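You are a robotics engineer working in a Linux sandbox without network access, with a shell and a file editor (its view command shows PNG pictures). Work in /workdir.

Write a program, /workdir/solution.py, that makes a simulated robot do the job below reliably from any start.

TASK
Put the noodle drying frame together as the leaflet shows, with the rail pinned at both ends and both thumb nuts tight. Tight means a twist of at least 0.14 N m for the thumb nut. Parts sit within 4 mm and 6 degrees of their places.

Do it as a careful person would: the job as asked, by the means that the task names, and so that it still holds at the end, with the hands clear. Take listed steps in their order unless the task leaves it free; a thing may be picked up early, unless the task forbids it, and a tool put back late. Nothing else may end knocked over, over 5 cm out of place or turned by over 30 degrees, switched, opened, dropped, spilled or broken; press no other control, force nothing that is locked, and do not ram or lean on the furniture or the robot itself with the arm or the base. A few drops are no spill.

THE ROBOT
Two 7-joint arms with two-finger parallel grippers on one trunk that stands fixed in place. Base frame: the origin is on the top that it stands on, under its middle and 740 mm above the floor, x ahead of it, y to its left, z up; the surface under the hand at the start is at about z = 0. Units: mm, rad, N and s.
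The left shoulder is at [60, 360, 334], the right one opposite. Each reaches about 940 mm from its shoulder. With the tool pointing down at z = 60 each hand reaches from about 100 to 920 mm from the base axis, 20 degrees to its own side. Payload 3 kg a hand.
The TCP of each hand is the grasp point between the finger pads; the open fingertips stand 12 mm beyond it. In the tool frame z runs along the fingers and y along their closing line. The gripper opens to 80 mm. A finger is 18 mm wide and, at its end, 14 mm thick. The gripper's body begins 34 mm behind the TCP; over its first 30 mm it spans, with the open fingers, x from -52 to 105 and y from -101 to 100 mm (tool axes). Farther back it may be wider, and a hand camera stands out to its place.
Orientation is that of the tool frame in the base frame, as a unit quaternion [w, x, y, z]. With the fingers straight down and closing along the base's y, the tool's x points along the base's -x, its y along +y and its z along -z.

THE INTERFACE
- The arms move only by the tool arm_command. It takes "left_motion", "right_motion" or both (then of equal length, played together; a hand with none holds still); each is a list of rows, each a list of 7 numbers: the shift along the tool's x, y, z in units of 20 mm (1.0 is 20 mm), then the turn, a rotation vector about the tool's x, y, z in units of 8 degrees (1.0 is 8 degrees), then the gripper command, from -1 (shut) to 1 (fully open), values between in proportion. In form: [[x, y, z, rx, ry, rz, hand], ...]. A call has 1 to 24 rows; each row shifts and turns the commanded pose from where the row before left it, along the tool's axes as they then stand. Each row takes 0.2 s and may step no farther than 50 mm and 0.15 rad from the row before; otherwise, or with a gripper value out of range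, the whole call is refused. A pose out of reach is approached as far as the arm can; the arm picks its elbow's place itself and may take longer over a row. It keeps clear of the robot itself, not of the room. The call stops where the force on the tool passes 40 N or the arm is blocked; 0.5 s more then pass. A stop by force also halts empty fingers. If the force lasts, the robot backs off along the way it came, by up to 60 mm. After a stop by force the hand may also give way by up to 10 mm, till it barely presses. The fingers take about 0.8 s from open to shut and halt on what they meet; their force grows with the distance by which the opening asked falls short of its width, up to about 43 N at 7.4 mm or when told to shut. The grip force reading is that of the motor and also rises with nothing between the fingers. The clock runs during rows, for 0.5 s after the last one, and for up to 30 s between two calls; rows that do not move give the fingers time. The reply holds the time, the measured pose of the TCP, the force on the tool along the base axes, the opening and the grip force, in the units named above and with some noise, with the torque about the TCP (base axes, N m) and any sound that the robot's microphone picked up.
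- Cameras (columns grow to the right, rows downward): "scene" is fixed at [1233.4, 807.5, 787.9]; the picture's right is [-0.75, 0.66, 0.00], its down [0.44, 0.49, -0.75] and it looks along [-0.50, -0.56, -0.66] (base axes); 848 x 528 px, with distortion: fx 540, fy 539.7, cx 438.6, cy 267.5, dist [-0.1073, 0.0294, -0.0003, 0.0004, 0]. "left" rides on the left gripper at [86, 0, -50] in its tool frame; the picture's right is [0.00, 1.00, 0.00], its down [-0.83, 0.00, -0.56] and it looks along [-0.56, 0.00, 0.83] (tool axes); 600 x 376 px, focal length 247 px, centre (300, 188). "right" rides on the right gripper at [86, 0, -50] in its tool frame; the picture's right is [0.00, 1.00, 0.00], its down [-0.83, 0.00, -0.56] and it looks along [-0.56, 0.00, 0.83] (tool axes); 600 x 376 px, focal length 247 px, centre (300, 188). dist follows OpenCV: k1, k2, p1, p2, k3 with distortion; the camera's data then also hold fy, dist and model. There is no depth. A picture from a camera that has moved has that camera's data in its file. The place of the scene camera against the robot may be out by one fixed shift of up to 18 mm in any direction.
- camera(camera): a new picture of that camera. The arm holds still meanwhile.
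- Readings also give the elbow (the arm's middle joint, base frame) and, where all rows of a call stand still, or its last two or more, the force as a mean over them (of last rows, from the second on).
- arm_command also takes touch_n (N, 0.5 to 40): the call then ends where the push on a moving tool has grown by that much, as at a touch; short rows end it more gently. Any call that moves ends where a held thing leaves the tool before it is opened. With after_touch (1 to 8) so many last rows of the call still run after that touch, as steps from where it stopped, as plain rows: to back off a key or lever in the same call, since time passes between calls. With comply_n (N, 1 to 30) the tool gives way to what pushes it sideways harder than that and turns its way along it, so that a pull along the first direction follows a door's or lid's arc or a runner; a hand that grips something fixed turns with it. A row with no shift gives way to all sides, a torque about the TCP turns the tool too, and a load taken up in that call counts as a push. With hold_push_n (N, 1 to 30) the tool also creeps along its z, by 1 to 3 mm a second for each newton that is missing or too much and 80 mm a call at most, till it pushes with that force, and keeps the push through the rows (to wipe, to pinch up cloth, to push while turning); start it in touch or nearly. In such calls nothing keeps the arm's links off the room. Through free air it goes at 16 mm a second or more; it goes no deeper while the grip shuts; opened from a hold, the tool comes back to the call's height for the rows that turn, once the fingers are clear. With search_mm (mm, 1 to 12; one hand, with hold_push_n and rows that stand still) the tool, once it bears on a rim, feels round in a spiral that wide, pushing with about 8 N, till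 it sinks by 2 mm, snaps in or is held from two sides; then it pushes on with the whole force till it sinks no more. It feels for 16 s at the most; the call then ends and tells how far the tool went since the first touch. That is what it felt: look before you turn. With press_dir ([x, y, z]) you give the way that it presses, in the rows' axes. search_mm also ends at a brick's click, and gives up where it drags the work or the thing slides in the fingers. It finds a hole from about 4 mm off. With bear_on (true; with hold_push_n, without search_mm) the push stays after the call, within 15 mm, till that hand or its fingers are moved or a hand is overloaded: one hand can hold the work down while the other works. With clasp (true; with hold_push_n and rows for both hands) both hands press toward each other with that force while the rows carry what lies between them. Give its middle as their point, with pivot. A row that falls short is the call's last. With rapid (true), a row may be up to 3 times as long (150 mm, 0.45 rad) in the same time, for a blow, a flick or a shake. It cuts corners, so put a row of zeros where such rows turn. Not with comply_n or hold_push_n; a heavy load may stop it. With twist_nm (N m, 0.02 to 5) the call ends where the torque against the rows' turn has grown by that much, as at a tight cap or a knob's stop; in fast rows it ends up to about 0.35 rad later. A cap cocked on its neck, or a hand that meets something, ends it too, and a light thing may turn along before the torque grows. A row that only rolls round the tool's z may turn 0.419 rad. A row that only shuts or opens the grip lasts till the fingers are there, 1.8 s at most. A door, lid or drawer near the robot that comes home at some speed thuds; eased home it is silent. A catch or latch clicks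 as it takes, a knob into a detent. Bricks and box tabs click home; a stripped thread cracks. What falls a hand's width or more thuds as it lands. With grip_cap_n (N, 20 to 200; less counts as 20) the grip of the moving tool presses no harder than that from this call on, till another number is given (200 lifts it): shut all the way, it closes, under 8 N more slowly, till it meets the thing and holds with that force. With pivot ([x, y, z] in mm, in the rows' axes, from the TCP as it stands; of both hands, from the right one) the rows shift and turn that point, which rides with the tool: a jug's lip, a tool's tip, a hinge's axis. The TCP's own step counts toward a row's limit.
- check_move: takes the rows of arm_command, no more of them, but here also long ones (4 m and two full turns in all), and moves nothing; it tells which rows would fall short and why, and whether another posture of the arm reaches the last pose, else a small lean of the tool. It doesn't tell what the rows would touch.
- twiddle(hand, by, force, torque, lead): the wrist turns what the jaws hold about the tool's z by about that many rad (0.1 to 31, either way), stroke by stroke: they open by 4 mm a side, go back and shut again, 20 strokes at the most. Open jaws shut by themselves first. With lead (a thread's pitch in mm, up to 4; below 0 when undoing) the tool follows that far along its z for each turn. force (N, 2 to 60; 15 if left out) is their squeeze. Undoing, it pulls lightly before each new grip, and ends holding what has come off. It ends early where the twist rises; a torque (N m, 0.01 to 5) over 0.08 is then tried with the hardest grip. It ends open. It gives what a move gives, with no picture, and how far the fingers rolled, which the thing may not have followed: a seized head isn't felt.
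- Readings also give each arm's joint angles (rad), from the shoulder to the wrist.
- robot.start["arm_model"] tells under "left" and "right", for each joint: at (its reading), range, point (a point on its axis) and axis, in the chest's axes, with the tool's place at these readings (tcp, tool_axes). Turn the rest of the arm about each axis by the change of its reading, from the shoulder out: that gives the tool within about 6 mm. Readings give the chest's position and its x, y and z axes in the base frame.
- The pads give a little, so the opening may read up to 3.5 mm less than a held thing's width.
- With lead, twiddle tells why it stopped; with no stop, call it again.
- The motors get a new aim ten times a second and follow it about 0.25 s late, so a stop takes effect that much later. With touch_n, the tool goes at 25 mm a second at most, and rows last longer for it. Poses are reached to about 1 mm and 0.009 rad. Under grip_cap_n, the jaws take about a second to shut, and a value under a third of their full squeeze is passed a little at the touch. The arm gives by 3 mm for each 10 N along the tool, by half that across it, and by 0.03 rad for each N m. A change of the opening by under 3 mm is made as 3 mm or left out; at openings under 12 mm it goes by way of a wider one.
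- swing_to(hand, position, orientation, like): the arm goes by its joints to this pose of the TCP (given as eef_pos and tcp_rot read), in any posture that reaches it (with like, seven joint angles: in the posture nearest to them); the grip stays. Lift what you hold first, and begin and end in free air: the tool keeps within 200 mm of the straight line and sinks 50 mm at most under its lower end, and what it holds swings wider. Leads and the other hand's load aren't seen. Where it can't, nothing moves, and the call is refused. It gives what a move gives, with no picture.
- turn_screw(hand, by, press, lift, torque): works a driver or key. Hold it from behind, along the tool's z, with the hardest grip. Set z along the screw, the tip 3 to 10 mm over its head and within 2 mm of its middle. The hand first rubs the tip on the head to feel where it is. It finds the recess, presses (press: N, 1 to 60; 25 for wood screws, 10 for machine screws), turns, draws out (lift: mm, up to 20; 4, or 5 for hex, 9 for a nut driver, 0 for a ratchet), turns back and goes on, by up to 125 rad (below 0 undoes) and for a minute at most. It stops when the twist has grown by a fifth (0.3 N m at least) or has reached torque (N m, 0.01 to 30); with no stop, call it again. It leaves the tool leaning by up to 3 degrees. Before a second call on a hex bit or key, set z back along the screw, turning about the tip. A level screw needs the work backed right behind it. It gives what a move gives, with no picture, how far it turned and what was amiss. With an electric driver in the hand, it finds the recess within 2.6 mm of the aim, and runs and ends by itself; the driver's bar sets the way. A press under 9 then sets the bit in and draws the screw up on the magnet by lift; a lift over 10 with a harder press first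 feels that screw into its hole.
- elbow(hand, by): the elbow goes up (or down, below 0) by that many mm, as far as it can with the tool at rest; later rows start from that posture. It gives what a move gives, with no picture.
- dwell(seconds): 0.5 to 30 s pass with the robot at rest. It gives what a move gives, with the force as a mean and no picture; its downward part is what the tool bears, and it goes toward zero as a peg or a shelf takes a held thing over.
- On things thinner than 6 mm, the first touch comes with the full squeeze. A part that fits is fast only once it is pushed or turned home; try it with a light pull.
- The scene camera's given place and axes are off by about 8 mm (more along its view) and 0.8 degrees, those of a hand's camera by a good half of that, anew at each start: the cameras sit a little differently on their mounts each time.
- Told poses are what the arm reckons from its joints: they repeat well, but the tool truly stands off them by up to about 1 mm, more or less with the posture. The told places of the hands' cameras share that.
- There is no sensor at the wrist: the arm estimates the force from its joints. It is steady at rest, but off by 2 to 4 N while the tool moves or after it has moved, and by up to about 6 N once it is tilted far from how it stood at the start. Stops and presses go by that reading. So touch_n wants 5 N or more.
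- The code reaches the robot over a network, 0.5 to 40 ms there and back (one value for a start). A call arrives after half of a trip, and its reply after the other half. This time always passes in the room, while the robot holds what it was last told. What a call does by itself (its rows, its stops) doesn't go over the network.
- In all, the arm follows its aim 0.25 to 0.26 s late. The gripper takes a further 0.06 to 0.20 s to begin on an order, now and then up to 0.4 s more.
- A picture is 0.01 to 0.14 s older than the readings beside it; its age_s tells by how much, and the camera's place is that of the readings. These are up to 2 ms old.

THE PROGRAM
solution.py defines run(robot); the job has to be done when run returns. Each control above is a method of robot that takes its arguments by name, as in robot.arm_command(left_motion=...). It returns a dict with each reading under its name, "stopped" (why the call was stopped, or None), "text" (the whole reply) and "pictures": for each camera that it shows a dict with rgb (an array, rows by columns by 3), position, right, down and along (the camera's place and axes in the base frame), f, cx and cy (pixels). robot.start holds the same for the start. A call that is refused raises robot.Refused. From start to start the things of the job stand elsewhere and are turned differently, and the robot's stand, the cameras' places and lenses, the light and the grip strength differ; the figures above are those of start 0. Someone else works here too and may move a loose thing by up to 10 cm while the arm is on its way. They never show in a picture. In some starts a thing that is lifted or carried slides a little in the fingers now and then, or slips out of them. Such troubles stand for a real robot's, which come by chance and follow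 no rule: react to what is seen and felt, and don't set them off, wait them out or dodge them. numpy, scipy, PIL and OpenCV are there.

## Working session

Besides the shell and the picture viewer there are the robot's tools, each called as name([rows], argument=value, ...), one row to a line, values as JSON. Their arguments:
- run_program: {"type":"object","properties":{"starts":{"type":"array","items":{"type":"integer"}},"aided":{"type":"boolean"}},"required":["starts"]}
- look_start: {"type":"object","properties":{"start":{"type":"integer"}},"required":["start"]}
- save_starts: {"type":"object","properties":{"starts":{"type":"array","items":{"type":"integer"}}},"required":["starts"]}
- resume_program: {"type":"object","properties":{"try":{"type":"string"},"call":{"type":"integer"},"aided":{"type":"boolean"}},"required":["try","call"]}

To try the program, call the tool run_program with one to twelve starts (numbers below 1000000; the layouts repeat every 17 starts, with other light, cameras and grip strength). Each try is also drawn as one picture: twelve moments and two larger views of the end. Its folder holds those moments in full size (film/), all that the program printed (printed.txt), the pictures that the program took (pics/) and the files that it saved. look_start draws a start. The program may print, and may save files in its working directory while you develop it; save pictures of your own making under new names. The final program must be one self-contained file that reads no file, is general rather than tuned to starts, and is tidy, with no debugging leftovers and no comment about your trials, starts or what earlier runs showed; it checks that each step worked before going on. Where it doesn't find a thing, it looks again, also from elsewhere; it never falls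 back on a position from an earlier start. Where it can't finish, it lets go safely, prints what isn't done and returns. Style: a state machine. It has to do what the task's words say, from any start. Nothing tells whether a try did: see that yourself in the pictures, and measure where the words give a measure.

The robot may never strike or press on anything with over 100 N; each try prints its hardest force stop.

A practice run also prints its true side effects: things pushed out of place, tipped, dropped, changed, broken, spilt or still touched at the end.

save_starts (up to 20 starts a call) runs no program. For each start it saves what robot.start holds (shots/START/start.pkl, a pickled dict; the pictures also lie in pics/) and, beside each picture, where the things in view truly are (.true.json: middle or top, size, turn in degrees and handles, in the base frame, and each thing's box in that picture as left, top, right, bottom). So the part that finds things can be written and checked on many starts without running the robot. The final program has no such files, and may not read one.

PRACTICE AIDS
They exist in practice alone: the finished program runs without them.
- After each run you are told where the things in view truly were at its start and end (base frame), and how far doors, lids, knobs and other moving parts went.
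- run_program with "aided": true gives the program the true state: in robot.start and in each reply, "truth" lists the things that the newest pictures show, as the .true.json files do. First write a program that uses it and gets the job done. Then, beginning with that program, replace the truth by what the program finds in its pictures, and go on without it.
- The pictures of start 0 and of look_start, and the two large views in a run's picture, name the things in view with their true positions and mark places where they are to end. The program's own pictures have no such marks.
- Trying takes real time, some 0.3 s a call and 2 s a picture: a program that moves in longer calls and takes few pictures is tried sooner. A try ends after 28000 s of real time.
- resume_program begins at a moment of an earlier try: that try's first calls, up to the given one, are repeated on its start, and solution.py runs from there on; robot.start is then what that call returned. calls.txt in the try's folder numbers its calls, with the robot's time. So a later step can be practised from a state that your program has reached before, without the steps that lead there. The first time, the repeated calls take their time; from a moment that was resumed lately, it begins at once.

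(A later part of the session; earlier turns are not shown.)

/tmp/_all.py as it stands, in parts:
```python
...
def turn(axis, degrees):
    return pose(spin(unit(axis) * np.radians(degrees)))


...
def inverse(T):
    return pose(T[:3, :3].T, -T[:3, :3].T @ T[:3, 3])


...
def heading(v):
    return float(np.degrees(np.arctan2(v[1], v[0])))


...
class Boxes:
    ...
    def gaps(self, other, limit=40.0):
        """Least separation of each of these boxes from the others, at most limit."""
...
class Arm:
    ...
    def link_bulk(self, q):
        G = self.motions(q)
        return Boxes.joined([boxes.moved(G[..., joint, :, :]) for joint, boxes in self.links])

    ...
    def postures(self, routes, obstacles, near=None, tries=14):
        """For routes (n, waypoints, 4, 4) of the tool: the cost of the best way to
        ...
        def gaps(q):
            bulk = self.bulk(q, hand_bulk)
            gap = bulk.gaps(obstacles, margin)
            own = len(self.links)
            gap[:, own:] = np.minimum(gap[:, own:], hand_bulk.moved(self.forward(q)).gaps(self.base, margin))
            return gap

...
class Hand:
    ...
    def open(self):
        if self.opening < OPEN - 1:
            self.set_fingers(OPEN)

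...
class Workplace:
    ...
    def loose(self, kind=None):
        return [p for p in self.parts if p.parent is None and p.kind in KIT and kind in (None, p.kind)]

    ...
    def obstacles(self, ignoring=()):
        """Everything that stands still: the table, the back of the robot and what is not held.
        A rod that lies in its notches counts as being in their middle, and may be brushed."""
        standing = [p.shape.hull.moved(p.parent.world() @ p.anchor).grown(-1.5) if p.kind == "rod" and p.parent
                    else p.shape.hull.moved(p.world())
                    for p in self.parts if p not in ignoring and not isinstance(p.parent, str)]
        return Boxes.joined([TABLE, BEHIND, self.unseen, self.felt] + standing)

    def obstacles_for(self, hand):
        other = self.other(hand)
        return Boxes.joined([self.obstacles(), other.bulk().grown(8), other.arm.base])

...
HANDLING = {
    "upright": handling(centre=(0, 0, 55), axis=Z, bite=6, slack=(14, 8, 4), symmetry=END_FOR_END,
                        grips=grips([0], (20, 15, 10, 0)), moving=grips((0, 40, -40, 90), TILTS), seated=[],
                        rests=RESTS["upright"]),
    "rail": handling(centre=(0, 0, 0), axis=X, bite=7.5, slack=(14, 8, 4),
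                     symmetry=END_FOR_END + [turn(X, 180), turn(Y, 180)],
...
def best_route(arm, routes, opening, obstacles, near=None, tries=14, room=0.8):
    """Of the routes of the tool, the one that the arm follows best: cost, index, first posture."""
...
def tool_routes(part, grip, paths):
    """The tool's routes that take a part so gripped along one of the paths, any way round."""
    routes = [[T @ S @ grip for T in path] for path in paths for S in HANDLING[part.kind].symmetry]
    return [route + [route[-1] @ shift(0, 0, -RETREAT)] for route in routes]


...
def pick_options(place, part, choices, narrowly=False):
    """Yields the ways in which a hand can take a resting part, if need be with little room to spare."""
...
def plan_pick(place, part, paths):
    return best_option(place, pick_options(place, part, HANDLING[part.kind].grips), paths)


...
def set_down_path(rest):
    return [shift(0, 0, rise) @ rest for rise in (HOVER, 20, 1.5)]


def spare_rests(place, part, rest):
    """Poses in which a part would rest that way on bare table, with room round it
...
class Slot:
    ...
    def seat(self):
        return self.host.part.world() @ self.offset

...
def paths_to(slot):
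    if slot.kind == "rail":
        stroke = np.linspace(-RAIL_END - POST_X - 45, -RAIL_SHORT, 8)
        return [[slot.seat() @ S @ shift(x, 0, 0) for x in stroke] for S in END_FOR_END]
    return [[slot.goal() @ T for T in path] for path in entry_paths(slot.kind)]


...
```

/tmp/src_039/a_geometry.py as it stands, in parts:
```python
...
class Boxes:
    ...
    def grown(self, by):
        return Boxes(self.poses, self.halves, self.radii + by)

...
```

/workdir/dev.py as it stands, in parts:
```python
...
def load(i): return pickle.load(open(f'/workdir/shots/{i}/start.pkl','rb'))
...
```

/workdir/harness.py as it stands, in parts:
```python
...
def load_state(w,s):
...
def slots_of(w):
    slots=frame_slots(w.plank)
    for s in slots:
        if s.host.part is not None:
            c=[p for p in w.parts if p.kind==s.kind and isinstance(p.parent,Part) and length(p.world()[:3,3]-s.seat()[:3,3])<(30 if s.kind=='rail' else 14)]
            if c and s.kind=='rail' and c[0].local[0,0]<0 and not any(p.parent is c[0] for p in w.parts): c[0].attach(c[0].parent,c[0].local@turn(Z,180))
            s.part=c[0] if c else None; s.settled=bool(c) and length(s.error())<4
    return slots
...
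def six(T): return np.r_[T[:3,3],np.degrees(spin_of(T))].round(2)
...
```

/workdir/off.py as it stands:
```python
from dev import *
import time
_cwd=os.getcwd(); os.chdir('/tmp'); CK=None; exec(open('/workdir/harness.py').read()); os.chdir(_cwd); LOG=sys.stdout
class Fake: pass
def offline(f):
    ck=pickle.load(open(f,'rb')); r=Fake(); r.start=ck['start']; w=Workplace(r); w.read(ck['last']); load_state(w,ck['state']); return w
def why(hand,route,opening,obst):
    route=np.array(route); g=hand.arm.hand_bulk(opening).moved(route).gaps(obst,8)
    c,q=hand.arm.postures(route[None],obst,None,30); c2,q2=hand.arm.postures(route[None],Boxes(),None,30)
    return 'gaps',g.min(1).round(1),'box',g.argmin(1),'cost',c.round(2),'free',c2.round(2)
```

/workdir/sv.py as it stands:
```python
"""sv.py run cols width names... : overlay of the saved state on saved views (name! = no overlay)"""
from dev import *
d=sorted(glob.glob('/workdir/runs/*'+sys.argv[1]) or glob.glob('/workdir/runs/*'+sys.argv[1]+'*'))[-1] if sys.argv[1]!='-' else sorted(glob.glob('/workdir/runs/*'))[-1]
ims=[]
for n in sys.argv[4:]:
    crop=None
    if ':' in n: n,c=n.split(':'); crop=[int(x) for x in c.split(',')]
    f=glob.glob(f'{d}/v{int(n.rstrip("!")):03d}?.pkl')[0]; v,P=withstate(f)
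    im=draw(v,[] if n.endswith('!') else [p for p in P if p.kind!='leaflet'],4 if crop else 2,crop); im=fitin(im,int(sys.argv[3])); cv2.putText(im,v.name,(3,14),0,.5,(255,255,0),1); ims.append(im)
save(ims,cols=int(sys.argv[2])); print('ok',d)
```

```bash
cd /workdir && cat > t_.py <<'E'
from off import *
w=offline('runs/042_start100/ck_00.pkl'); slots=slots_of(w)
ups=w.loose('upright')
for p in ups: print(six(p.local))
for rep in range(2):
  for p in ups:
    for s in slots[:2]:
        pl=plan_pick(w,p,paths_to(s)); print(six(p.local)[:2],six(s.seat())[:2],pl and (pl.hand.name,round(pl.cost,2),six(pl.grip)))
w1=offline('runs/042_start100/ck_01.pkl'); u=w1.loose('upright')[0]
ups[[k for k,p in enumerate(ups) if p.local[0,3]<800][0]].local=u.local
for rep in range(2):
  for p in ups:
    for s in slots[:2]:
        pl=plan_pick(w,p,paths_to(s)); print(six(p.local)[:2],six(s.seat())[:2],pl and (pl.hand.name,round(pl.cost,2),six(pl.grip)))
for o in pick_options(w,u if 0 else [p for p in ups if p.local[0,3]<800][0],HANDLING['upright'].grips): print(o.hand.name,round(o.cost,2),six(o.grip))
E
python3 t_.py
```

```text
[ 832.35  369.3     8.03  126.46    1.8  -126.46]
[ 781.01  280.66    8.04  126.46    1.83 -126.46]
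[832.35 369.3 ] [552.59 -37.38] ('left', np.float64(0.39), array([  -8.82,   -0.  ,   55.  , -147.44,   -0.01, -103.24]))
[832.35 369.3 ] [582.02 192.75] ('left', np.float64(0.31), array([  -8.82,   -0.  ,   55.  , -147.44,   -0.01, -103.24]))
[781.01 280.66] [552.59 -37.38] ('left', np.float64(0.43), array([  -8.82,   -0.  ,   55.  , -147.44,   -0.02, -103.24]))
[781.01 280.66] [582.02 192.75] ('left', np.float64(0.38), array([  -8.82,   -0.  ,   55.  , -147.44,   -0.02, -103.24]))
[832.35 369.3 ] [552.59 -37.38] ('left', np.float64(0.39), array([  -8.82,   -0.  ,   55.  , -147.44,   -0.01, -103.24]))
[832.35 369.3 ] [582.02 192.75] ('left', np.float64(0.32), array([  -8.82,   -0.  ,   55.  , -147.44,   -0.01, -103.24]))
[781.01 280.66] [552.59 -37.38] ('left', np.float64(0.44), array([  -8.82,   -0.  ,   55.  , -147.44,   -0.02, -103.24]))
[781.01 280.66] [582.02 192.75] ('left', np.float64(0.37), array([  -8.82,   -0.  ,   55.  , -147.44,   -0.02, -103.24]))
[832.35 369.3 ] [552.59 -37.38] ('left', np.float64(0.4), array([  -8.82,   -0.  ,   55.  , -147.44,   -0.01, -103.24]))
[832.35 369.3 ] [582.02 192.75] ('left', np.float64(0.33), array([  -8.82,   -0.  ,   55.  , -147.44,   -0.01, -103.24]))
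[724.38 310.85] [552.59 -37.38] None
[724.38 310.85] [582.02 192.75] None
[832.35 369.3 ] [552.59 -37.38] ('left', np.float64(0.4), array([  -8.82,   -0.  ,   55.  , -147.44,   -0.01, -103.24]))
[832.35 369.3 ] [582.02 192.75] ('left', np.float64(0.33), array([  -8.82,   -0.  ,   55.  , -147.44,   -0.01, -103.24]))
[724.38 310.85] [552.59 -37.38] None
[724.38 310.85] [582.02 192.75] None
```

```bash
cd /workdir && cat > t_.py <<'E'
from off import *
w=offline('runs/042_start100/ck_01.pkl'); slots=slots_of(w)
s=pickle.load(open('runs/042_start100/v038l.pkl','rb'))['state']
load_state(w,s); hand=w.hands['left']; part=hand.load; print(six(inverse(part.local)))
rests=spare_rests.__wrapped__ if hasattr(spare_rests,'__wrapped__') else None
for way in HANDLING['upright'].rests[:1]:
  for yaw in range(0,360,45):
    T=turn(Z,yaw)@way
    if abs(heading(T[:3,2])+135)<1:
        rest=T.copy(); rest[:2,3]=(468.1,-285.9)
        routes=tool_routes(part,inverse(part.local),[set_down_path(rest)])
        for r in routes:
            print(six(r[0]),why(hand,r,51,w.obstacles()),why(hand,r,51,w.obstacles_for(hand))[4:6])
        for k in range(5): print(best_route(hand.arm,routes,51,w.obstacles(),None,14)[0],best_route(hand.arm,routes,51,w.obstacles_for(hand),hand.joints,40)[0])
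        c,q=hand.arm.postures(np.array(routes[:1]+routes[1:]),w.obstacles(),None,60)
        k=c.argmin(); print(q[k],hand.arm.link_bulk(q[k]).gaps(w.obstacles(),60).round(0), hand.arm.link_bulk(q[k]).gaps(w.obstacles_for(hand),60).round(0))
E
python3 t_.py
```

```text
[ -9.32  -0.    55.51 103.56   0.   147.23]
[ 428.85 -325.15   62.32   61.77 -149.12   10.76] ('gaps', array([8. , 8. , 4.5, 8. ]), 'box', array([0, 0, 9, 0]), 'cost', array([inf]), 'free', array([0.01])) ('cost', array([inf]))
[ 428.85 -325.15   43.68   23.22    9.62 -133.35] ('gaps', array([-140.5, -139.3, -123.1, -138.6]), 'box', array([4, 4, 5, 0]), 'cost', array([inf]), 'free', array([inf])) ('cost', array([inf]))
inf inf
inf inf
inf inf
inf inf
inf inf
[[0. 0. 0. 0. 0. 0. 0.]
 [0. 0. 0. 0. 0. 0. 0.]
 [0. 0. 0. 0. 0. 0. 0.]
 [0. 0. 0. 0. 0. 0. 0.]] [[60. 55. 46. 60. 60. 33. 31. 28. 60. 60.]
 [60. 55. 46. 60. 60. 33. 31. 28. 60. 60.]
 [60. 55. 46. 60. 60. 33. 31. 28. 60. 60.]
 [60. 55. 46. 60. 60. 33. 31. 28. 60. 60.]] [[60. 55. 46. 60. 60. 33. 31. 28. 60. 60.]
 [60. 55. 46. 60. 60. 33. 31. 28. 60. 60.]
 [60. 55. 46. 60. 60. 33. 31. 28. 60. 60.]
 [60. 55. 46. 60. 60. 33. 31. 28. 60. 60.]]
```

```bash
cd /workdir && cat >> t_.py <<'E'
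for g in (0,1,1.5,2,3,5,8):
    print(g,[round(best_route(hand.arm,routes,51,w.obstacles_for(hand).grown(-g),hand.joints,40)[0],2) for k in range(6)])
E
python3 t_.py | tail -7; grep -n "room" src/*.py | grep -v '"""' | head -30; sed -n '/class Boxes/,$p' src/a_geometry.py
```

```text
0 [np.float64(inf), np.float64(inf), np.float64(inf), np.float64(inf), np.float64(inf), np.float64(inf)]
1 [np.float64(2.05), np.float64(2.18), np.float64(2.2), np.float64(2.12), np.float64(2.04), np.float64(2.04)]
1.5 [np.float64(2.42), np.float64(2.46), np.float64(2.07), np.float64(2.11), np.float64(2.04), np.float64(2.06)]
2 [np.float64(2.22), np.float64(2.21), np.float64(1.99), np.float64(1.96), np.float64(2.11), np.float64(1.97)]
3 [np.float64(1.99), np.float64(1.88), np.float64(1.95), np.float64(1.97), np.float64(1.89), np.float64(1.96)]
5 [np.float64(1.74), np.float64(1.81), np.float64(1.75), np.float64(1.76), np.float64(2.66), np.float64(1.79)]
8 [np.float64(1.67), np.float64(1.56), np.float64(1.52), np.float64(2.24), np.float64(1.54), np.float64(1.72)]
src/e_arm.py:33:    def __init__(self, start, hand, link_room=8.0, palm_room=3.0):
src/e_arm.py:43:        self.palm = palm(hand).grown(palm_room)
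src/e_arm.py:44:        self.links = self.link_capsules(link_room)
src/e_arm.py:48:    def link_capsules(self, room):
src/e_arm.py:66:        return [(joint, Boxes.capsule(a, b, radius + room)) for joint, a, b, radius in layout]
src/e_arm.py:133:        room = np.minimum(q - self.low, self.high - q)
src/e_arm.py:136:        cost = (12 * (np.maximum(0.55 - room, 0) ** 2).sum(1) + 4 * np.maximum(1.1 - q[:, 3], 0) ** 2
src/e_arm.py:138:        return np.where((room.min(1) < 0.15) | (q[:, 3] < 0.68) | (agility < 0.05), np.inf, cost)
src/f_hands.py:36:        self.slim_arm = Arm(robot.start, name, link_room=1.5, palm_room=0.7)
src/g_cell.py:101:        room = hand.arm.hand_bulk(OPEN, hand.load_bulk()).moved(targets).gaps(obstacles, margin + 15).min(1)
src/g_cell.py:102:        costs = np.where(room >= margin, np.array(costs) + (margin + 15 - room) / 30, np.inf)
src/g_cell.py:113:        raise NoRoom(f"no room for the {hand.name} hand")
src/g_cell.py:118:        room = hand.hand_bulk().moved(targets).gaps(self.obstacles_for(hand), 60).min(1)
src/g_cell.py:119:        hand.glide(targets[room.argmax()], step=12, touch_n=20, rest=1)
src/h_picking.py:107:def best_route(arm, routes, opening, obstacles, near=None, tries=14, room=0.8):
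src/h_picking.py:112:    costs = np.where(gaps.min((1, 2)) > room, (8 - gaps[..., :len(arm.palm)].min((1, 2))) / 8, np.inf)
src/h_picking.py:275:    for room in (0.8, -0.7):
src/h_picking.py:276:        cost, best, joints = best_route(hand.arm, routes, hand.gap + 5, obstacles, hand.joints, 40, room)
src/h_picking.py:302:    room = part.shape.hull.moved(rests).gaps(Boxes.joined(others + [place.site()]), 100).min(1)
src/h_picking.py:305:    costs = distance / 4 + 2 * np.maximum(np.abs(stretch - 570) - 110, 0) - 2 * room - 3 * np.minimum(inside, 170)
src/h_picking.py:306:    cramped, chosen = (room < 35) | (bare < 30) | (inside < 60), []
src/h_picking.py:308:        if (room[k] > 15 and bare[k] > 20 and inside[k] > 30 and len(chosen) < 60
src/h_picking.py:436:    raise Trouble(f"there is no room to put the {hand.load.kind} down")
src/i_joining.py:467:    room = Boxes.spanning((both(210), both(160), (0, height))).moved(place.plank.local)
src/i_joining.py:468:    place.unseen = Boxes.joined([slab(50), room])
class Boxes:
    """Oriented boxes: poses (..., n, 4, 4) of their middles, half sizes (n, 3) and
    the radii (n) by which they are padded all round."""

    def __init__(self, poses=(), halves=(), radii=0.0):
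        self.poses = np.asarray(poses, float) if len(poses) else np.zeros((0, 4, 4))
        self.halves = np.asarray(halves, float).reshape(-1, 3)
        self.radii = np.zeros(len(self.halves)) + radii

    def __len__(self):
        return len(self.halves)

    @classmethod
    def spanning(cls, *spans, rounded=0.0):
        """From ((x0, x1), (y0, y1), (z0, z1)) ranges."""
        spans = np.array(spans, float)
        halves = np.abs(np.diff(spans, axis=2)[..., 0]) / 2
        return cls([shift(s.mean(1)) for s in spans], halves - rounded, rounded)

    @classmethod
    def capsule(cls, a, b, radius):
        a, b = np.asarray(a, float), np.asarray(b, float)
        way = (b - a) * (1 if b[2] >= a[2] else -1)
        return cls([shift((a + b) / 2) @ aligned(Z, way)], [(0, 0, length(way) / 2)], radius)

    @classmethod
    def joined(cls, groups):
        groups = [g for g in groups if len(g)]
        if not groups:
            return cls()
        return cls(np.concatenate([g.poses for g in groups], axis=-3),
                   np.concatenate([g.halves for g in groups]), np.concatenate([g.radii for g in groups]))

    def moved(self, T):
        return Boxes(T[..., None, :, :] @ self.poses, self.halves, self.radii)

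    def grown(self, by):
        return Boxes(self.poses, self.halves, self.radii + by)

    def hide(self, points, eye):
        """Which of the points are hidden from the eye by these boxes."""
        if not len(self) or not len(points):
            return np.zeros(len(points), bool)
        R, c, half = self.poses[:, :3, :3], self.poses[:, :3, 3], self.halves + self.radii[:, None]
        middle = points.mean(0)
        way = middle - eye
        s = np.clip((c - eye) @ way / (way @ way), 0, 1)
        reach = np.linalg.norm(points - middle, axis=1).max() + np.linalg.norm(half, axis=1)
        near = np.linalg.norm(eye + s[:, None] * way - c, axis=1) < reach
        R, c, half = R[near], c[near], half[near, None]
        start = (eye - c)[:, None] @ R
        step = (points - eye) @ R
        step = np.where(np.abs(step) < 1e-9, 1e-9, step)
        a, b = (-half - start) / step, (half - start) / step
        enter, leave = np.minimum(a, b).max(2), np.maximum(a, b).min(2)
        return ((enter < leave) & (enter > 0) & (enter < 1)).any(0)

    def gaps(self, other, limit=40.0):
        """Least separation of each of these boxes from the others, at most limit."""
        poses = self.poses.reshape(-1, 4, 4)
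        result = np.full(len(poses), float(limit))
        if not len(self) or not len(other):
            return result.reshape(self.poses.shape[:-2])
        index = np.arange(len(poses)) % len(self)
        halves, radii = self.halves[index], self.radii[index]
        reach = np.linalg.norm(halves, axis=1) + radii + limit
        for T, half, radius in zip(other.poses, other.halves, other.radii):
            offset = (poses[:, :3, 3] - T[:3, 3]) @ T[:3, :3]
            outside = np.sign(offset) * np.maximum(np.abs(offset) - half, 0)
            i = np.flatnonzero(np.einsum("nk,nk->n", outside, outside) < (reach + radius) ** 2)
            if not len(i):
                continue
            A = poses[i, :3, :3].transpose(0, 2, 1) @ T[:3, :3]
            B = np.broadcast_to(np.eye(3), A.shape)
            crossed = np.cross(A[:, :, None], B[:, None]).reshape(-1, 9, 3)
            axes = np.concatenate([A, B, crossed, outside[i, None]], axis=1)
            norms = np.linalg.norm(axes, axis=2)
            gap = (np.abs(axes @ offset[i, :, None])[..., 0] - np.abs(axes) @ half
                   - (np.abs(axes @ A.transpose(0, 2, 1)) @ halves[i, :, None])[..., 0])
            gap = np.where(norms > 1e-3, gap / np.maximum(norms, 1e-3), -np.inf).max(1)
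            result[i] = np.minimum(result[i], gap - radii[i] - radius)
        return result.reshape(self.poses.shape[:-2])
```

```bash
cd /workdir && grep -h "TROUBLE" runs/03[6-9]*/log.txt runs/04*/log.txt | sort | uniq -c | sort -rn; grep -n -B22 -A3 "TROUBLE the fingers missed" runs/041_start101/log.txt | cut -c1-200
```

```text
     12 TROUBLE something has been moved
      9 TROUBLE no upright can be taken to its place
      8 TROUBLE the fingers missed the upright
      5 TROUBLE the place of the pin is not where it should be
      4 TROUBLE the rail is not where it was
      4 TROUBLE the fingers missed the rail
      3 TROUBLE the nut has slipped out of the fingers
      3 TROUBLE no hand can get at the rod in the frame
      2 TROUBLE the upright has slipped out of the fingers
      2 TROUBLE the nut does not sit in the fingers as it should
      2 TROUBLE the fingers missed the nut
      2 TROUBLE the arm has slipped out of the fingers
      2 TROUBLE something is in the way where the nut was to be put down
      2 TROUBLE no clear way for the right arm
      1 TROUBLE the upright cannot be brought to its place as it is held
      1 TROUBLE the rod cannot be brought to its place as it is held
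      1 TROUBLE the rail does not sit in its place
      1 TROUBLE the pin does not sit in the fingers as it should
      1 TROUBLE the nut does not go in
      1 TROUBLE the hand met something over the upright
      1 TROUBLE the fingers missed the arm
      1 TROUBLE no rod can be taken to its place
      1 TROUBLE no hand can get at the arm in the frame
588-#332 camera left
589-   = v096l
590-#333 camera scene
591-   = v097s
592-  fit plank 0.90/210 upright 0.77/59,0.97/93 rail 0.95/180 arm 0.90/281 pin 0.76/4
593-seated arm [-0.1  -0.02  0.9  -0.01 -0.43 -0.43] host [-115.88   -0.1    27.92   -0.09    0.32   -0.13]
594-STATE choose
595-CHECKPOINT 06 call 333 cpu 113.3
596-PLAN arm left 0.07 [741.93 645.71  -0.  ] [   0.     -0.     15.   -127.28 -127.28   -0.  ] False cpu 113.8
597-STATE pick
598-#334 t=487.8 swing l [741.3, 317.8, 280.3] F[0.4, -0.6, 0.0] gap 79.7 {'dq': 0.01} 
599-#335 t=489.7 swing l [770.5, 482.6, 179.1] F[-1.1, -1.4, 0.1] gap 79.7 {'dq': 0.024} 
600-#336 t=490.8 swing l [742.2, 645.7, 70.1] F[0.3, -0.6, 0.7] gap 79.7 {'dq': 0.012} 
601-#337 camera left
602-   = v098l
603-#338 camera scene
604-   = v099s
605-LOOSE arm [745.73 641.32   1.6    0.01   0.   120.96] [749.73 637.32   1.6    0.01   0.   119.91]
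606-#339 t=492.6 arm_c l [749.6, 637.1, 62.2] F[0.2, -1.1, 0.6] gap 41.7 {'rows': 4} 
607-#340 t=495.3 arm_c l [750.2, 636.9, 16.4] F[-1.2, 0.3, 0.7] gap 41.7 {'touch_n': 15, 'rows': 11} 
608-#341 t=496.8 arm_c l [750.2, 636.9, 16.4] F[-1.3, 0.2, 0.7] gap 0.0 {'rows': 2} 
609-#342 t=498.2 arm_c l [750.2, 636.9, 16.3] F[-1.3, 0.3, 0.6] gap 41.9 {'rows': 2} 
610:TROUBLE the fingers missed the arm
611-STATE recover
612-#343 t=499.7 dwell r [330.3, -718.3, 380.0] F[1.2, 0.6, 2.4] gap 79.9 {'seconds': 1} 
613-#344 t=502.0 arm_c l [750.2, 636.8, 57.0] F[-1.4, -0.2, -0.6] gap 41.9 {'touch_n': 20, 'rows': 5} 
```

```bash
cd /workdir && sed -n 613,660p runs/041_start101/log.txt | grep -v "swing\|= v" | cut -c1-200; grep -c "missed the" runs/03[6-9]*/log.txt runs/04*/log.txt | grep -v ":0"; grep -c "no upright can\|place of the pin\|rail is not where" runs/03[6-9]*/log.txt runs/04*/log.txt | grep -v ":0"; cat src/d_finding.py
```

```text
#344 t=502.0 arm_c l [750.2, 636.8, 57.0] F[-1.4, -0.2, -0.6] gap 41.9 {'touch_n': 20, 'rows': 5} 
STATE inspect
#348 t=509.7 arm_c l [603.6, 69.7, 366.6] F[0.0, -0.2, -0.1] gap 79.8 {'rows': 2} 
#349 camera left
#352 camera left
#353 camera scene
  fit plank 0.99/207 upright 0.91/92,0.89/135 rail 0.93/144 arm 0.90/330 pin 0.74/8,0.77/3
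GONE arm [749.95 637.2    1.56   0.01   0.02 120.29]
  skew [np.float64(-0.27), np.float64(0.07), np.float64(-0.68)]
  inspect arm [ 0.11 -0.38  0.29  0.08 -0.49 -0.41] 0.9 297 [0.97 0.98]
  inspect pin [ 0.01  0.04 -0.   -0.06  0.01 -0.  ] 0.77 3 [0.95 0.7 ]
  inspect pin [-0.01  0.   -0.03 -0.02 -0.01  0.  ] 0.74 6 [0.95 0.7 ]
  inspect upright [ 0.02 -0.01 -0.03  0.19 -0.06  0.07] 0.89 120 [0.91 0.83]
STATE choose
#356 camera left
#358 camera left
#359 camera scene
SEEK 749.9458930722066 637.1976140884378 [('nut', [552.0, -58.0, 0.0, 0.0, 0.0, 0.0], 0.99), ('arm', [799.39, 603.81, 0.01, -0.0, 0.0, 122.6], 0.97)] []
PLAN arm left 0.42 [799.39 603.81   0.01] [ -0.     0.    15.   127.28 127.28   0.  ] False cpu 127.4
STATE pick
#362 camera left
#363 camera scene
#364 t=533.8 arm_c l [798.7, 603.3, 60.2] F[-1.4, -0.9, 0.2] gap 41.9 {'rows': 4} 
#365 t=536.6 arm_c l [798.8, 603.6, 14.7] F[-1.1, 0.1, 0.7] gap 41.9 {'touch_n': 15, 'rows': 11} 
#366 t=537.7 arm_c l [798.8, 603.7, 14.8] F[-1.0, 0.1, 0.9] gap 27.6 {'rows': 2} 
#367 t=539.0 arm_c l [798.3, 603.3, 69.0] F[-0.7, 0.0, -1.4] gap 27.6 {'rows': 4} 
STATE join
#368 camera left
  grip arm 0.75 146
runs/036_start79/log.txt:2
runs/039_start86/log.txt:1
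runs/039_start91/log.txt:1
runs/039_start94/log.txt:1
runs/041_start101/log.txt:1
runs/041_start106/log.txt:1
runs/042_start100/log.txt:8
runs/039_start87/log.txt:9
runs/041_start100/log.txt:9
# ----------------------------------------------------------------------------
# Finding things in pictures
# ----------------------------------------------------------------------------

# Ranges of redness, blueness and brightness (see colour_logs), each less the table's
COLOURS = {
    "table": ((-0.2, 0.17), (-0.15, 0.13), (-1.3, 1.0)),
    "brown": ((0.45, 1.0), (-0.27, 0.2), (-1.9, 0.3)),
    "pale": ((0.25, 0.7), (-0.29, 0.04), (-0.9, 1.0)),
    "red": ((0.72, 3.0), (0.24, 2.0), (-2.7, 0.2)),
    "brass": ((0.08, 0.8), (-2.0, -0.23), (-1.6, 1.2)),
    "blue": ((-0.4, 0.3), (0.15, 1.0), (-2.2, 0.0)),
    "glare": ((0.08, 0.6), (0.06, 0.5), (0.1, 3.0)),
}
WOOD = {"brown", "pale"}

# How each kind of thing can lie, the usual ways first
RESTS = {
    "plank": [pose()],
    "upright": [shift(0, 0, 8) @ turn(Y, 90) @ shift(0, 0, -85), shift(0, 0, 23) @ turn(X, 90) @ shift(0, 0, -85)],
    "rail": [shift(0, 0, 10), shift(0, 0, 10) @ turn(X, 90)],
    "arm": [pose(), shift(0, 0, 14) @ turn(Y, 90) @ shift(0, 0, -11), shift(0, 0, ARM_TOP) @ turn(Y, 180)],
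    "pin": [shift(0, 0, SHANK + 1), shift(0, 0, 9) @ turn(Y, 90), shift(0, 0, 20) @ turn(Y, 180)],
    "nut": [pose(), shift(0, 0, 12.4) @ turn(Y, 90) @ shift(0, 0, -8), shift(0, 0, NUT_TOP) @ turn(Y, 180)],
    "rod": [shift(0, 0, 16), shift(0, 0, ROD_RADIUS), shift(0, 0, PLANK_TOP + SHOULDER + ARM_TOP + 2)],
    "block": [pose()],
}
FLAT = (8, 8, 0.06, 0.03, 0.03, 4)     # leeway of a thing that lies on the table
ROUGH = (10, 10, 10, 0.8, 0.8, 4)      # the same, as an uncorrected camera sees it
ASKEW = (5, 5, 5, 6, 6, 4)             # leeway of a thing that has fallen on others
CONVINCING = 0.63                      # least merit of a thing that counts as seen


def colour_logs(view):
    red, green, blue = np.log(view.smooth + 4).transpose(2, 0, 1)
    return np.dstack([red - green, blue + red / 2 - 1.5 * green, green])


def table_colour(view):
    """The commonest blue-green colour in a view."""
    logs = colour_logs(view)[::3, ::3].reshape(-1, 3)
    logs = logs[(logs[:, 0] < -0.05) & (logs[:, 1] < -0.05) & (logs[:, 1] > -0.45)]
    return np.median(logs, axis=0) if len(logs) > 2000 else None


def colour_map(view, colour):
    """How well each pixel fits a colour, from 0 to 1."""
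    if colour not in view.cache:
        logs = colour_logs(view) - view.table_colour
        low, high = np.array(COLOURS[colour]).T
        depth = np.minimum(logs - low, high - logs) / (0.08, 0.08, 0.3)
        view.cache[colour] = np.clip(depth.min(2) + 0.5, 0, 1).astype(np.float32)
    return view.cache[colour]


def corners(boxes):
    signs = np.array(list(itertools.product(both(1), repeat=3)))
    return np.array([carry(T, signs * (half + radius))
                     for T, half, radius in zip(boxes.poses, boxes.halves, boxes.radii)]).reshape(-1, 8, 3)


def silhouette(view, boxes):
    """The pixels that boxes cover."""
    mask, camera = np.zeros(view.rgb.shape[:2], np.uint8), view.camera
    for box in corners(boxes):
        depth = carry(inverse(camera), box)[:, 2]
        if depth.max() > 10:
            front, back = box[depth > 10], box[depth <= 10]
            a, b = depth[depth > 10, None], depth[None, depth <= 10]
            cut = front[:, None] + ((a - 10) / (a - b))[..., None] * (back[None] - front[:, None])
            pixels = view.project(np.vstack([front, cut.reshape(-1, 3)]), camera)
            cv2.fillConvexPoly(mask, cv2.convexHull(np.round(pixels).astype(np.int32)), 1)
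    return mask


def ground(region, cell, height=0.0):
    """A grid of points over ((x0, x1), (y0, y1)), indexed by y and x."""
    x, y = np.meshgrid(*[np.arange(low, high, cell) for low, high in region])
    return np.dstack([x, y, np.full_like(x, height)])


def guesses(view, shape, rest, region, known, count):
    """Poses within a region at which a patch of the thing's colour has its outline."""
    box = corners(shape.hull.moved(rest))
    if shape.kind == "pin" and abs(rest[2, 2]) > 0.5:
        box = box[1:]
    low, high = box.min((0, 1)), box.max((0, 1))
    size = (high - low)[:2].max()
    cell = 2.0 if size < 100 else 3.0
    reach = int((np.abs([low[:2], high[:2]]).max() * 1.15 + 30) / cell)
    points = ground([(a - reach * cell, b + reach * cell) for a, b in region], cell, (low[2] + high[2]) / 2)
    pixels = view.project(points)
    alike = [p.shape.solid.grown(2).moved(p.world(view.tools)) for p in known
             if p.kind == "leaflet" or p.shape.colour == shape.colour or WOOD >= {p.shape.colour, shape.colour}]
    hidden = silhouette(view, Boxes.joined([view.bulk] + alike))
    seen = sample(1 - hidden.astype(np.float32), pixels)
    patch = sample(colour_map(view, shape.colour), pixels) * seen
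    sight = view.camera[:3, 3] - points[patch > 0.5].mean(0) if (patch > 0.5).any() else Z
    smear = min(length(sight[:2]) / max(sight[2], 1), 1.5) * (high[2] - low[2]) / 2
    round_about = size < 30 and abs(rest[2, 2]) > 0.5
    best, yaws = None, None
    for yaw in [0] if round_about else np.arange(0, 360 if shape.kind == "pin" else 180, min(1300 / size, 30)):
        inner = np.zeros((2 * reach + 1,) * 2, np.uint8)
        for b in box:
            outline = carry(turn(Z, yaw), b)[:, :2] / cell + reach
            cv2.fillConvexPoly(inner, cv2.convexHull(np.round(outline * 16).astype(np.int32)), 1, shift=4)
        away = cv2.distanceTransform(1 - inner, cv2.DIST_L2, 3) * cell
        halo = (away > smear + 1) & (away < smear + 10)
        template = (inner / inner.sum() - 1.0 * halo / halo.sum()).astype(np.float32)
        score = cv2.matchTemplate(patch, template, cv2.TM_CCORR)
        score = cv2.GaussianBlur(score, (0, 0), 1.0)
        if best is None:
            best, yaws = score, np.zeros(score.shape)
        else:
            yaws[score > best] = yaw
            best = np.maximum(best, score)
    found = []
    spacing = int(max((high - low)[:2].min() / 2, 12) / cell) * 2 + 1
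    peaks = np.argwhere((best >= cv2.dilate(best, np.ones((spacing, spacing), np.uint8))) & (best > 0.25))
    for row, column in sorted(peaks.tolist(), key=lambda p: -best[p[0], p[1]])[:count]:
        x, y, _ = points[row + reach, column + reach]
        found.append((best[row, column], shift(x, y, 0) @ turn(Z, yaws[row, column]) @ rest))
    return found


def leaflet_guess(views, region):
    """The pose at which the leaflet's outline has the table outside it and none inside."""
    edges = SHAPES["leaflet"].edges[::16]
    outward = unit(edges[:, 6:9] + edges[:, 9:12])
    yaws = np.arange(-40, 41, 5)
    for cell in (24, 8, 3):
        spots = ground(region, cell).reshape(-1, 1, 3)
        scores = np.zeros((len(yaws), len(spots)))
        for (k, yaw), view in itertools.product(enumerate(yaws), views):
            out, inner = (view.project(spots + carry(turn(Z, yaw), edges[:, :3] + s * cell * outward)) for s in (1, -1))
            table = colour_map(view, "table")
            scores[k] += ((sample(table, out) - 1.5 * sample(table, inner)) * view.inside(inner)).sum(1)
        k, spot = np.unravel_index(scores.argmax(), scores.shape)
        region = [(middle - 2 * cell, middle + 2 * cell) for middle in spots[spot, 0, :2]]
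        best = shift(spots[spot, 0]) @ turn(Z, yaws[k])
        yaws = yaws[k] + np.arange(-3, 4) * cell / 14
    return best


def find_leaflet(views):
    """The leaflet, if its outline is borne out by one of the views."""
    guess = leaflet_guess(views, ((100, 800), both(600)))
    for view in views:
        seen = Part("leaflet", guess)
        search([view], seen, [], (16, 16, 10, 0, 0, 2))
        result = fit([view], [seen], {seen: ROUGH})
        if result.share(seen) > 0.8 and result.amount(seen) > 35:
            return Part("leaflet", guess)
    return None


def colour_fit(views, part, others):
    """How much of the part's bulk shows its colour, less what spills over its outline
    (0 to 1), and the largest share of the part that one view shows free of glare."""
    filled, spilt, shown = [np.zeros(0)], [np.zeros(1)], 0.0
    for view in views:
        T, eye = part.world(view.tools), view.camera[:3, 3]
        near = [o.shape.solid.grown(1).moved(o.world(view.tools)) for o in others if o is not part]
        points = carry(T, part.shape.inner_points())
        pixels = view.project(points)
        clear = view.inside(pixels) & (sample(colour_map(view, "glare"), pixels) < 0.5)
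        clear[clear] = ~Boxes.joined([view.bulk] + near).hide(points[clear], eye)
        if clear.mean() < 0.15:
            continue
        shown, colour = max(shown, clear.mean()), colour_map(view, part.shape.colour)
        filled.append(sample(colour, pixels[clear]))
        e = view.visible_edges(part, others)
        beside = (e.pixels + e.normals * (2 + 2.5 * view.focal[0] / length(T[:3, 3] - eye)))[e.rim]
        taken = silhouette(view, Boxes.joined(near + [part.shape.solid.moved(T)]))
        spilt.append(sample(colour, beside[sample(taken, beside) == 0]))
    filled = np.concatenate(filled)
    return filled.sum() / max(len(filled), 1) * (1 - np.concatenate(spilt).mean()), shown


def merit(views, part, others, leeway):
    """Fits a part to the views and tells how convincing it is there, from 0 to 1."""
    share = fit(views, [part], {part: leeway}, others).share(part)
    return float(np.sqrt(share * colour_fit(views, part, others)[0]))


def rolled_over(views, rail, others):
    """Whether close views show a rail's pin holes, as dark spots, in other faces than its pose has them."""
    votes = 0
    for view, end, normal in itertools.product(views, both(1), (Z, -Z, Y, -Y)):
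        T, eye = rail.world(view.tools), view.camera[:3, 3]
        points = carry(T, np.outer(end * (PIN_X + np.array([3, 1.5, 0, -1.5, -3, -13, -16])), X) + 10 * normal)
        sight, pixels = eye - points[2], view.project(points)
        screens = Boxes.joined([view.bulk] + [o.shape.solid.grown(2).moved(o.world(view.tools))
                                              for o in others if o is not rail])
        if (length(sight) < 450 and angle_between(sight, T[:3, :3] @ normal) < 62 and view.inside(pixels).all()
                and not screens.hide(points, eye).any()):
            red = sample(view.smooth, pixels)[:, 0]
            ratio = red[:5].min() / max(red[5:].min(), 1)
            print('  hole',view.mount.parent,end,normal,round(length(sight)),round(ratio,2),file=LOG)
            votes += (int(ratio < 0.55) - int(ratio > 0.8)) * (1 if normal[2] else -1)
    return votes < 0


def askew(views, view, part, others):
    """A part that one view shows, tried at all heights and slants: how convincing it is then, and the part."""
    part, middle = Part(part.kind, part.local), carry(part.local, part.shape.middle())
    sight, along = unit(middle - view.camera[:3, 3]), np.ptp(part.shape.edges[:, :3], axis=0).argmax()
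    part.local = shift(sight * 14 / sight[2]) @ part.local
    axes = aligned(-Z, sight) @ turn(Z, heading(part.local[:3, along]))
    search_in(axes, views, part, others, (6, 6, 26, 0 if part.kind in ("rod", "pin") else 24, 18, 3))
    score = merit(views, part, others, ASKEW)
    depth = -carry(part.local, part.shape.edges[:, :3])[:, 2].min()
    return score - 0.06 if depth < 3 else 0.0, part


def find(kind, views, known, region, count=1, rests=None, leeway=FLAT):
    """Up to count things of a kind that the hands' cameras show within a region, the most convincing
    first. Unless it is told how they lie, they may lie in any way, also askew on other things."""
    shape, trials = SHAPES[kind], []
    doubt = {"plank": 45, "pin": 8, "nut": 8, "rod": 10}.get(kind, 16)
    spans = (doubt, doubt, leeway[2], 0, 0, {"pin": 15, "nut": 15, "rod": 2.5}.get(kind, 5))
    for rest in rests or RESTS[kind]:
        seeds = [(score, T, view) for view in views if view.mount.parent
                 for score, T in guesses(view, shape, rest, region, known, count + 2)]
        tried = []
        for _, T, view in sorted(seeds, key=lambda seed: -seed[0]):
            if len(tried) > 2 * count + 2 or any(length(T[:3, 3] - t[:3, 3]) < 7 for t in tried):
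                continue
            tried.append(T)
            for flip in (0, 180) if kind in ("upright", "arm", "nut") and abs(rest[2, 2]) < 0.5 else (0,):
                part = Part(kind, T @ inverse(rest) @ turn(Z, flip) @ rest)
                search([view], part, known, spans)
                if not rests and colour_fit([view], part, known)[0] > 0.35:
                    trials.append(askew(views, view, part, known))
                trials.append((merit(views, part, known, leeway), part))
    found, solid = [], [other for other in known if (kind, other.kind) != ("pin", "block")]
    for score, part in sorted(trials, key=lambda trial: -trial[0]):
        part.score = score
        taken = Boxes.joined([other.shape.solid.moved(other.world(views[0].tools)) for other in solid + found])
        if score > CONVINCING and shape.solid.moved(part.local).gaps(taken).min() > -4:
            if kind == "rail" and rolled_over(views, part, known):
                part.local = part.local @ turn(X, 90)
            found.append(part)
    if 0 < len(found) < count:
        found += find(kind, views, known + found, region, count - len(found), rests, leeway)
    return found[:count]


def around(T, radius):
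    return [(middle - radius, middle + radius) for middle in T[:2, 3]]


def calibrate(views, plank, others):
    """Corrects the cameras' mounts so that all views agree about the plank."""
    matches = []
    for view in views:
        seen = Part("plank", plank.local)
        doubt = 10 + 0.075 * apart(view.camera, plank.local)[0]
        search_in(view.camera, [view], seen, others, (doubt, doubt, 20, 0, 0, 2))
        result = fit([view], [seen], {seen: ROUGH}, others, (5, 4, 2.5, 1.5))
        if result.share(seen) > 0.7:
            result.matches[0].part = plank
            matches += result.matches
    if matches:
        fit(views, [plank], {plank: FLAT, **camera_leeway(views)}, others, (40, 12, 4, 1.5), matches)
    return {m.view for m in matches}


def camera_leeway(views):
    free = {}
    for view in views:
        if view.mount.parent:
            free[view.mount] = (6, 6, 6, 0.6, 0.6, 0.6)
            free[view.tools[view.mount.parent]] = (0.5, 0.5, 0.5, 0.08, 0.08, 0.08)
        else:
            free[view.mount] = (15, 15, 15, 0.9, 0.9, 0.9)
    return free
```

```bash
cd /workdir && python3 sv.py 041_start101 2 560 98 99 && echo ok
```

```text
ok /workdir/runs/041_start101
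ok
```

View /workdir/v/a.png

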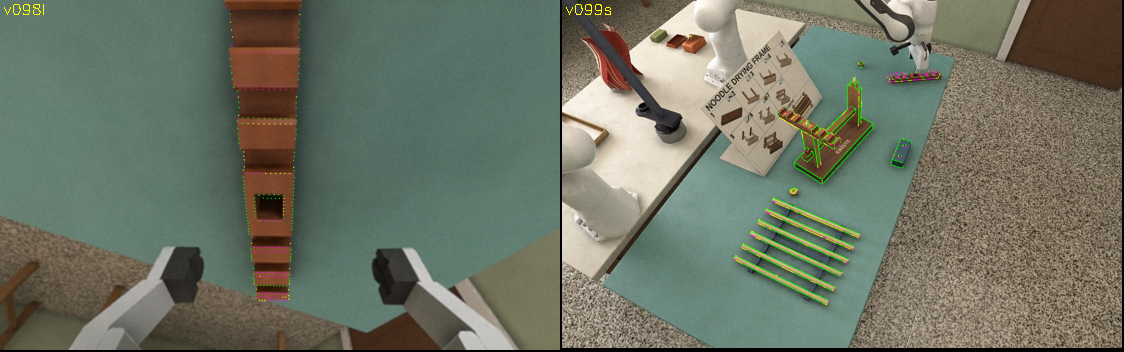

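```bash
cd /workdir && for r in 036_start79 039_start86 039_start91 039_start94 041_start106; do echo == $r; grep -B3 -A14 "TROUBLE the fingers missed" runs/$r/log.txt | grep "gap\|TROUBLE\|GONE\|LOOSE" | grep -v swing| cut -c1-150 | head -12; done
```

```text
== 036_start79
#201 t=392.2 arm_c l [745.9, 236.2, 16.9] F[-1.0, 0.0, -1.0] gap 34.3 {'touch_n': 15, 'rows': 11} 
#202 t=393.5 arm_c l [745.9, 236.1, 16.8] F[-0.9, -0.1, -0.9] gap 0.0 {'rows': 2} 
#203 t=394.8 arm_c l [745.9, 236.1, 16.8] F[-0.9, -0.1, -0.9] gap 34.0 {'rows': 2} 
TROUBLE the fingers missed the rail
#204 t=396.3 dwell r [329.9, -720.3, 380.1] F[0.3, 2.2, -0.4] gap 79.9 {'seconds': 1} 
#205 t=398.6 arm_c l [745.8, 236.1, 57.1] F[0.7, -1.3, -1.8] gap 34.0 {'touch_n': 20, 'rows': 5} 
#210 t=407.6 arm_c l [670.7, -22.4, 370.6] F[-0.4, 0.2, 0.1] gap 79.9 {'rows': 2} 
#229 t=428.8 arm_c l [743.1, 239.3, 16.8] F[0.1, -0.8, -0.8] gap 34.0 {'touch_n': 15, 'rows': 11} 
#230 t=430.1 arm_c l [743.0, 239.3, 16.8] F[0.2, -0.8, -0.8] gap 0.0 {'rows': 2} 
#231 t=431.4 arm_c l [743.1, 239.3, 16.7] F[0.2, -0.8, -0.8] gap 34.0 {'rows': 2} 
TROUBLE the fingers missed the rail
#232 t=432.9 dwell r [329.7, -720.0, 380.0] F[-1.2, 2.1, 0.5] gap 79.9 {'seconds': 1} 
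== 039_start86
#493 t=850.8 arm_c l [479.6, 625.4, 16.3] F[1.7, 0.4, 0.4] gap 38.8 {'touch_n': 15, 'rows': 11} 
#494 t=852.1 arm_c l [479.6, 625.4, 16.3] F[1.7, 0.2, 0.6] gap 0.0 {'rows': 2} 
#495 t=853.4 arm_c l [479.5, 625.4, 16.2] F[1.7, 0.2, 0.4] gap 39.0 {'rows': 2} 
TROUBLE the fingers missed the nut
#496 t=854.9 dwell r [329.9, -719.4, 380.0] F[-0.7, 0.6, 1.6] gap 80.0 {'seconds': 1} 
#497 t=857.2 arm_c l [479.9, 625.5, 56.4] F[2.9, -0.4, 0.3] gap 39.0 {'touch_n': 20, 'rows': 5} 
#501 t=864.5 arm_c l [592.2, 46.8, 375.2] F[2.5, 1.3, 1.6] gap 80.0 {'rows': 2} 
== 039_start91
#174 t=309.5 arm_c r [750.8, 0.0, 17.4] F[2.2, 0.3, 1.4] gap 33.8 {'touch_n': 15, 'rows': 11} 
#175 t=310.8 arm_c r [750.8, 0.0, 17.3] F[2.2, 0.4, 1.5] gap 0.0 {'rows': 2} 
#176 t=312.1 arm_c r [750.8, 0.0, 17.3] F[2.1, 0.3, 1.4] gap 33.8 {'rows': 2} 
TROUBLE the fingers missed the rail
#177 t=313.6 dwell r [750.8, 0.0, 17.3] F[2.2, 0.4, 1.6] gap 33.8 {'seconds': 1} 
#178 t=315.9 arm_c r [750.9, 0.4, 57.8] F[0.5, -1.1, 2.3] gap 33.8 {'touch_n': 20, 'rows': 5} 
#182 t=322.3 arm_c r [662.8, 23.2, 359.9] F[1.6, 1.8, 0.9] gap 79.9 {'rows': 2} 
== 039_start94
#256 t=402.2 arm_c r [666.3, -25.3, 105.1] F[-1.7, 0.7, 4.0] gap 34.2 {'touch_n': 15, 'rows': 11} 
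#257 t=403.6 arm_c r [666.3, -25.3, 105.1] F[-1.8, 0.7, 4.0] gap 0.0 {'rows': 2} 
#258 t=404.9 arm_c r [666.3, -25.3, 105.1] F[-1.8, 0.7, 3.9] gap 33.9 {'rows': 2} 
TROUBLE the fingers missed the rail
#259 t=406.4 dwell r [666.3, -25.3, 105.1] F[-1.8, 0.7, 4.0] gap 33.9 {'seconds': 1} 
#260 t=408.8 arm_c r [667.1, -43.0, 140.5] F[-1.6, 1.1, 0.2] gap 33.9 {'touch_n': 20, 'rows': 5} 
#264 t=414.3 arm_c r [662.9, 15.0, 359.8] F[0.1, -0.9, 0.5] gap 79.7 {'rows': 2} 
== 041_start106
#83 t=156.7 arm_c l [583.5, -148.5, 16.3] F[-0.2, 0.4, -0.7] gap 38.4 {'touch_n': 15, 'rows': 11} 
#84 t=158.1 arm_c l [583.5, -148.5, 16.3] F[-0.2, 0.5, -0.6] gap 0.0 {'rows': 2} 
#85 t=159.4 arm_c l [583.5, -148.5, 16.3] F[-0.3, 0.5, -0.8] gap 39.0 {'rows': 2} 
TROUBLE the fingers missed the nut
#86 t=160.9 dwell r [329.7, -719.7, 380.0] F[2.0, -0.5, -0.9] gap 79.5 {'seconds': 1} 
#87 t=163.3 arm_c l [583.3, -149.1, 56.1] F[-1.1, 0.5, -1.7] gap 39.0 {'touch_n': 20, 'rows': 5} 
#90 t=167.7 arm_c l [404.4, -266.9, 358.4] F[-0.2, -0.5, 0.7] gap 79.8 {'rows': 2} 
```

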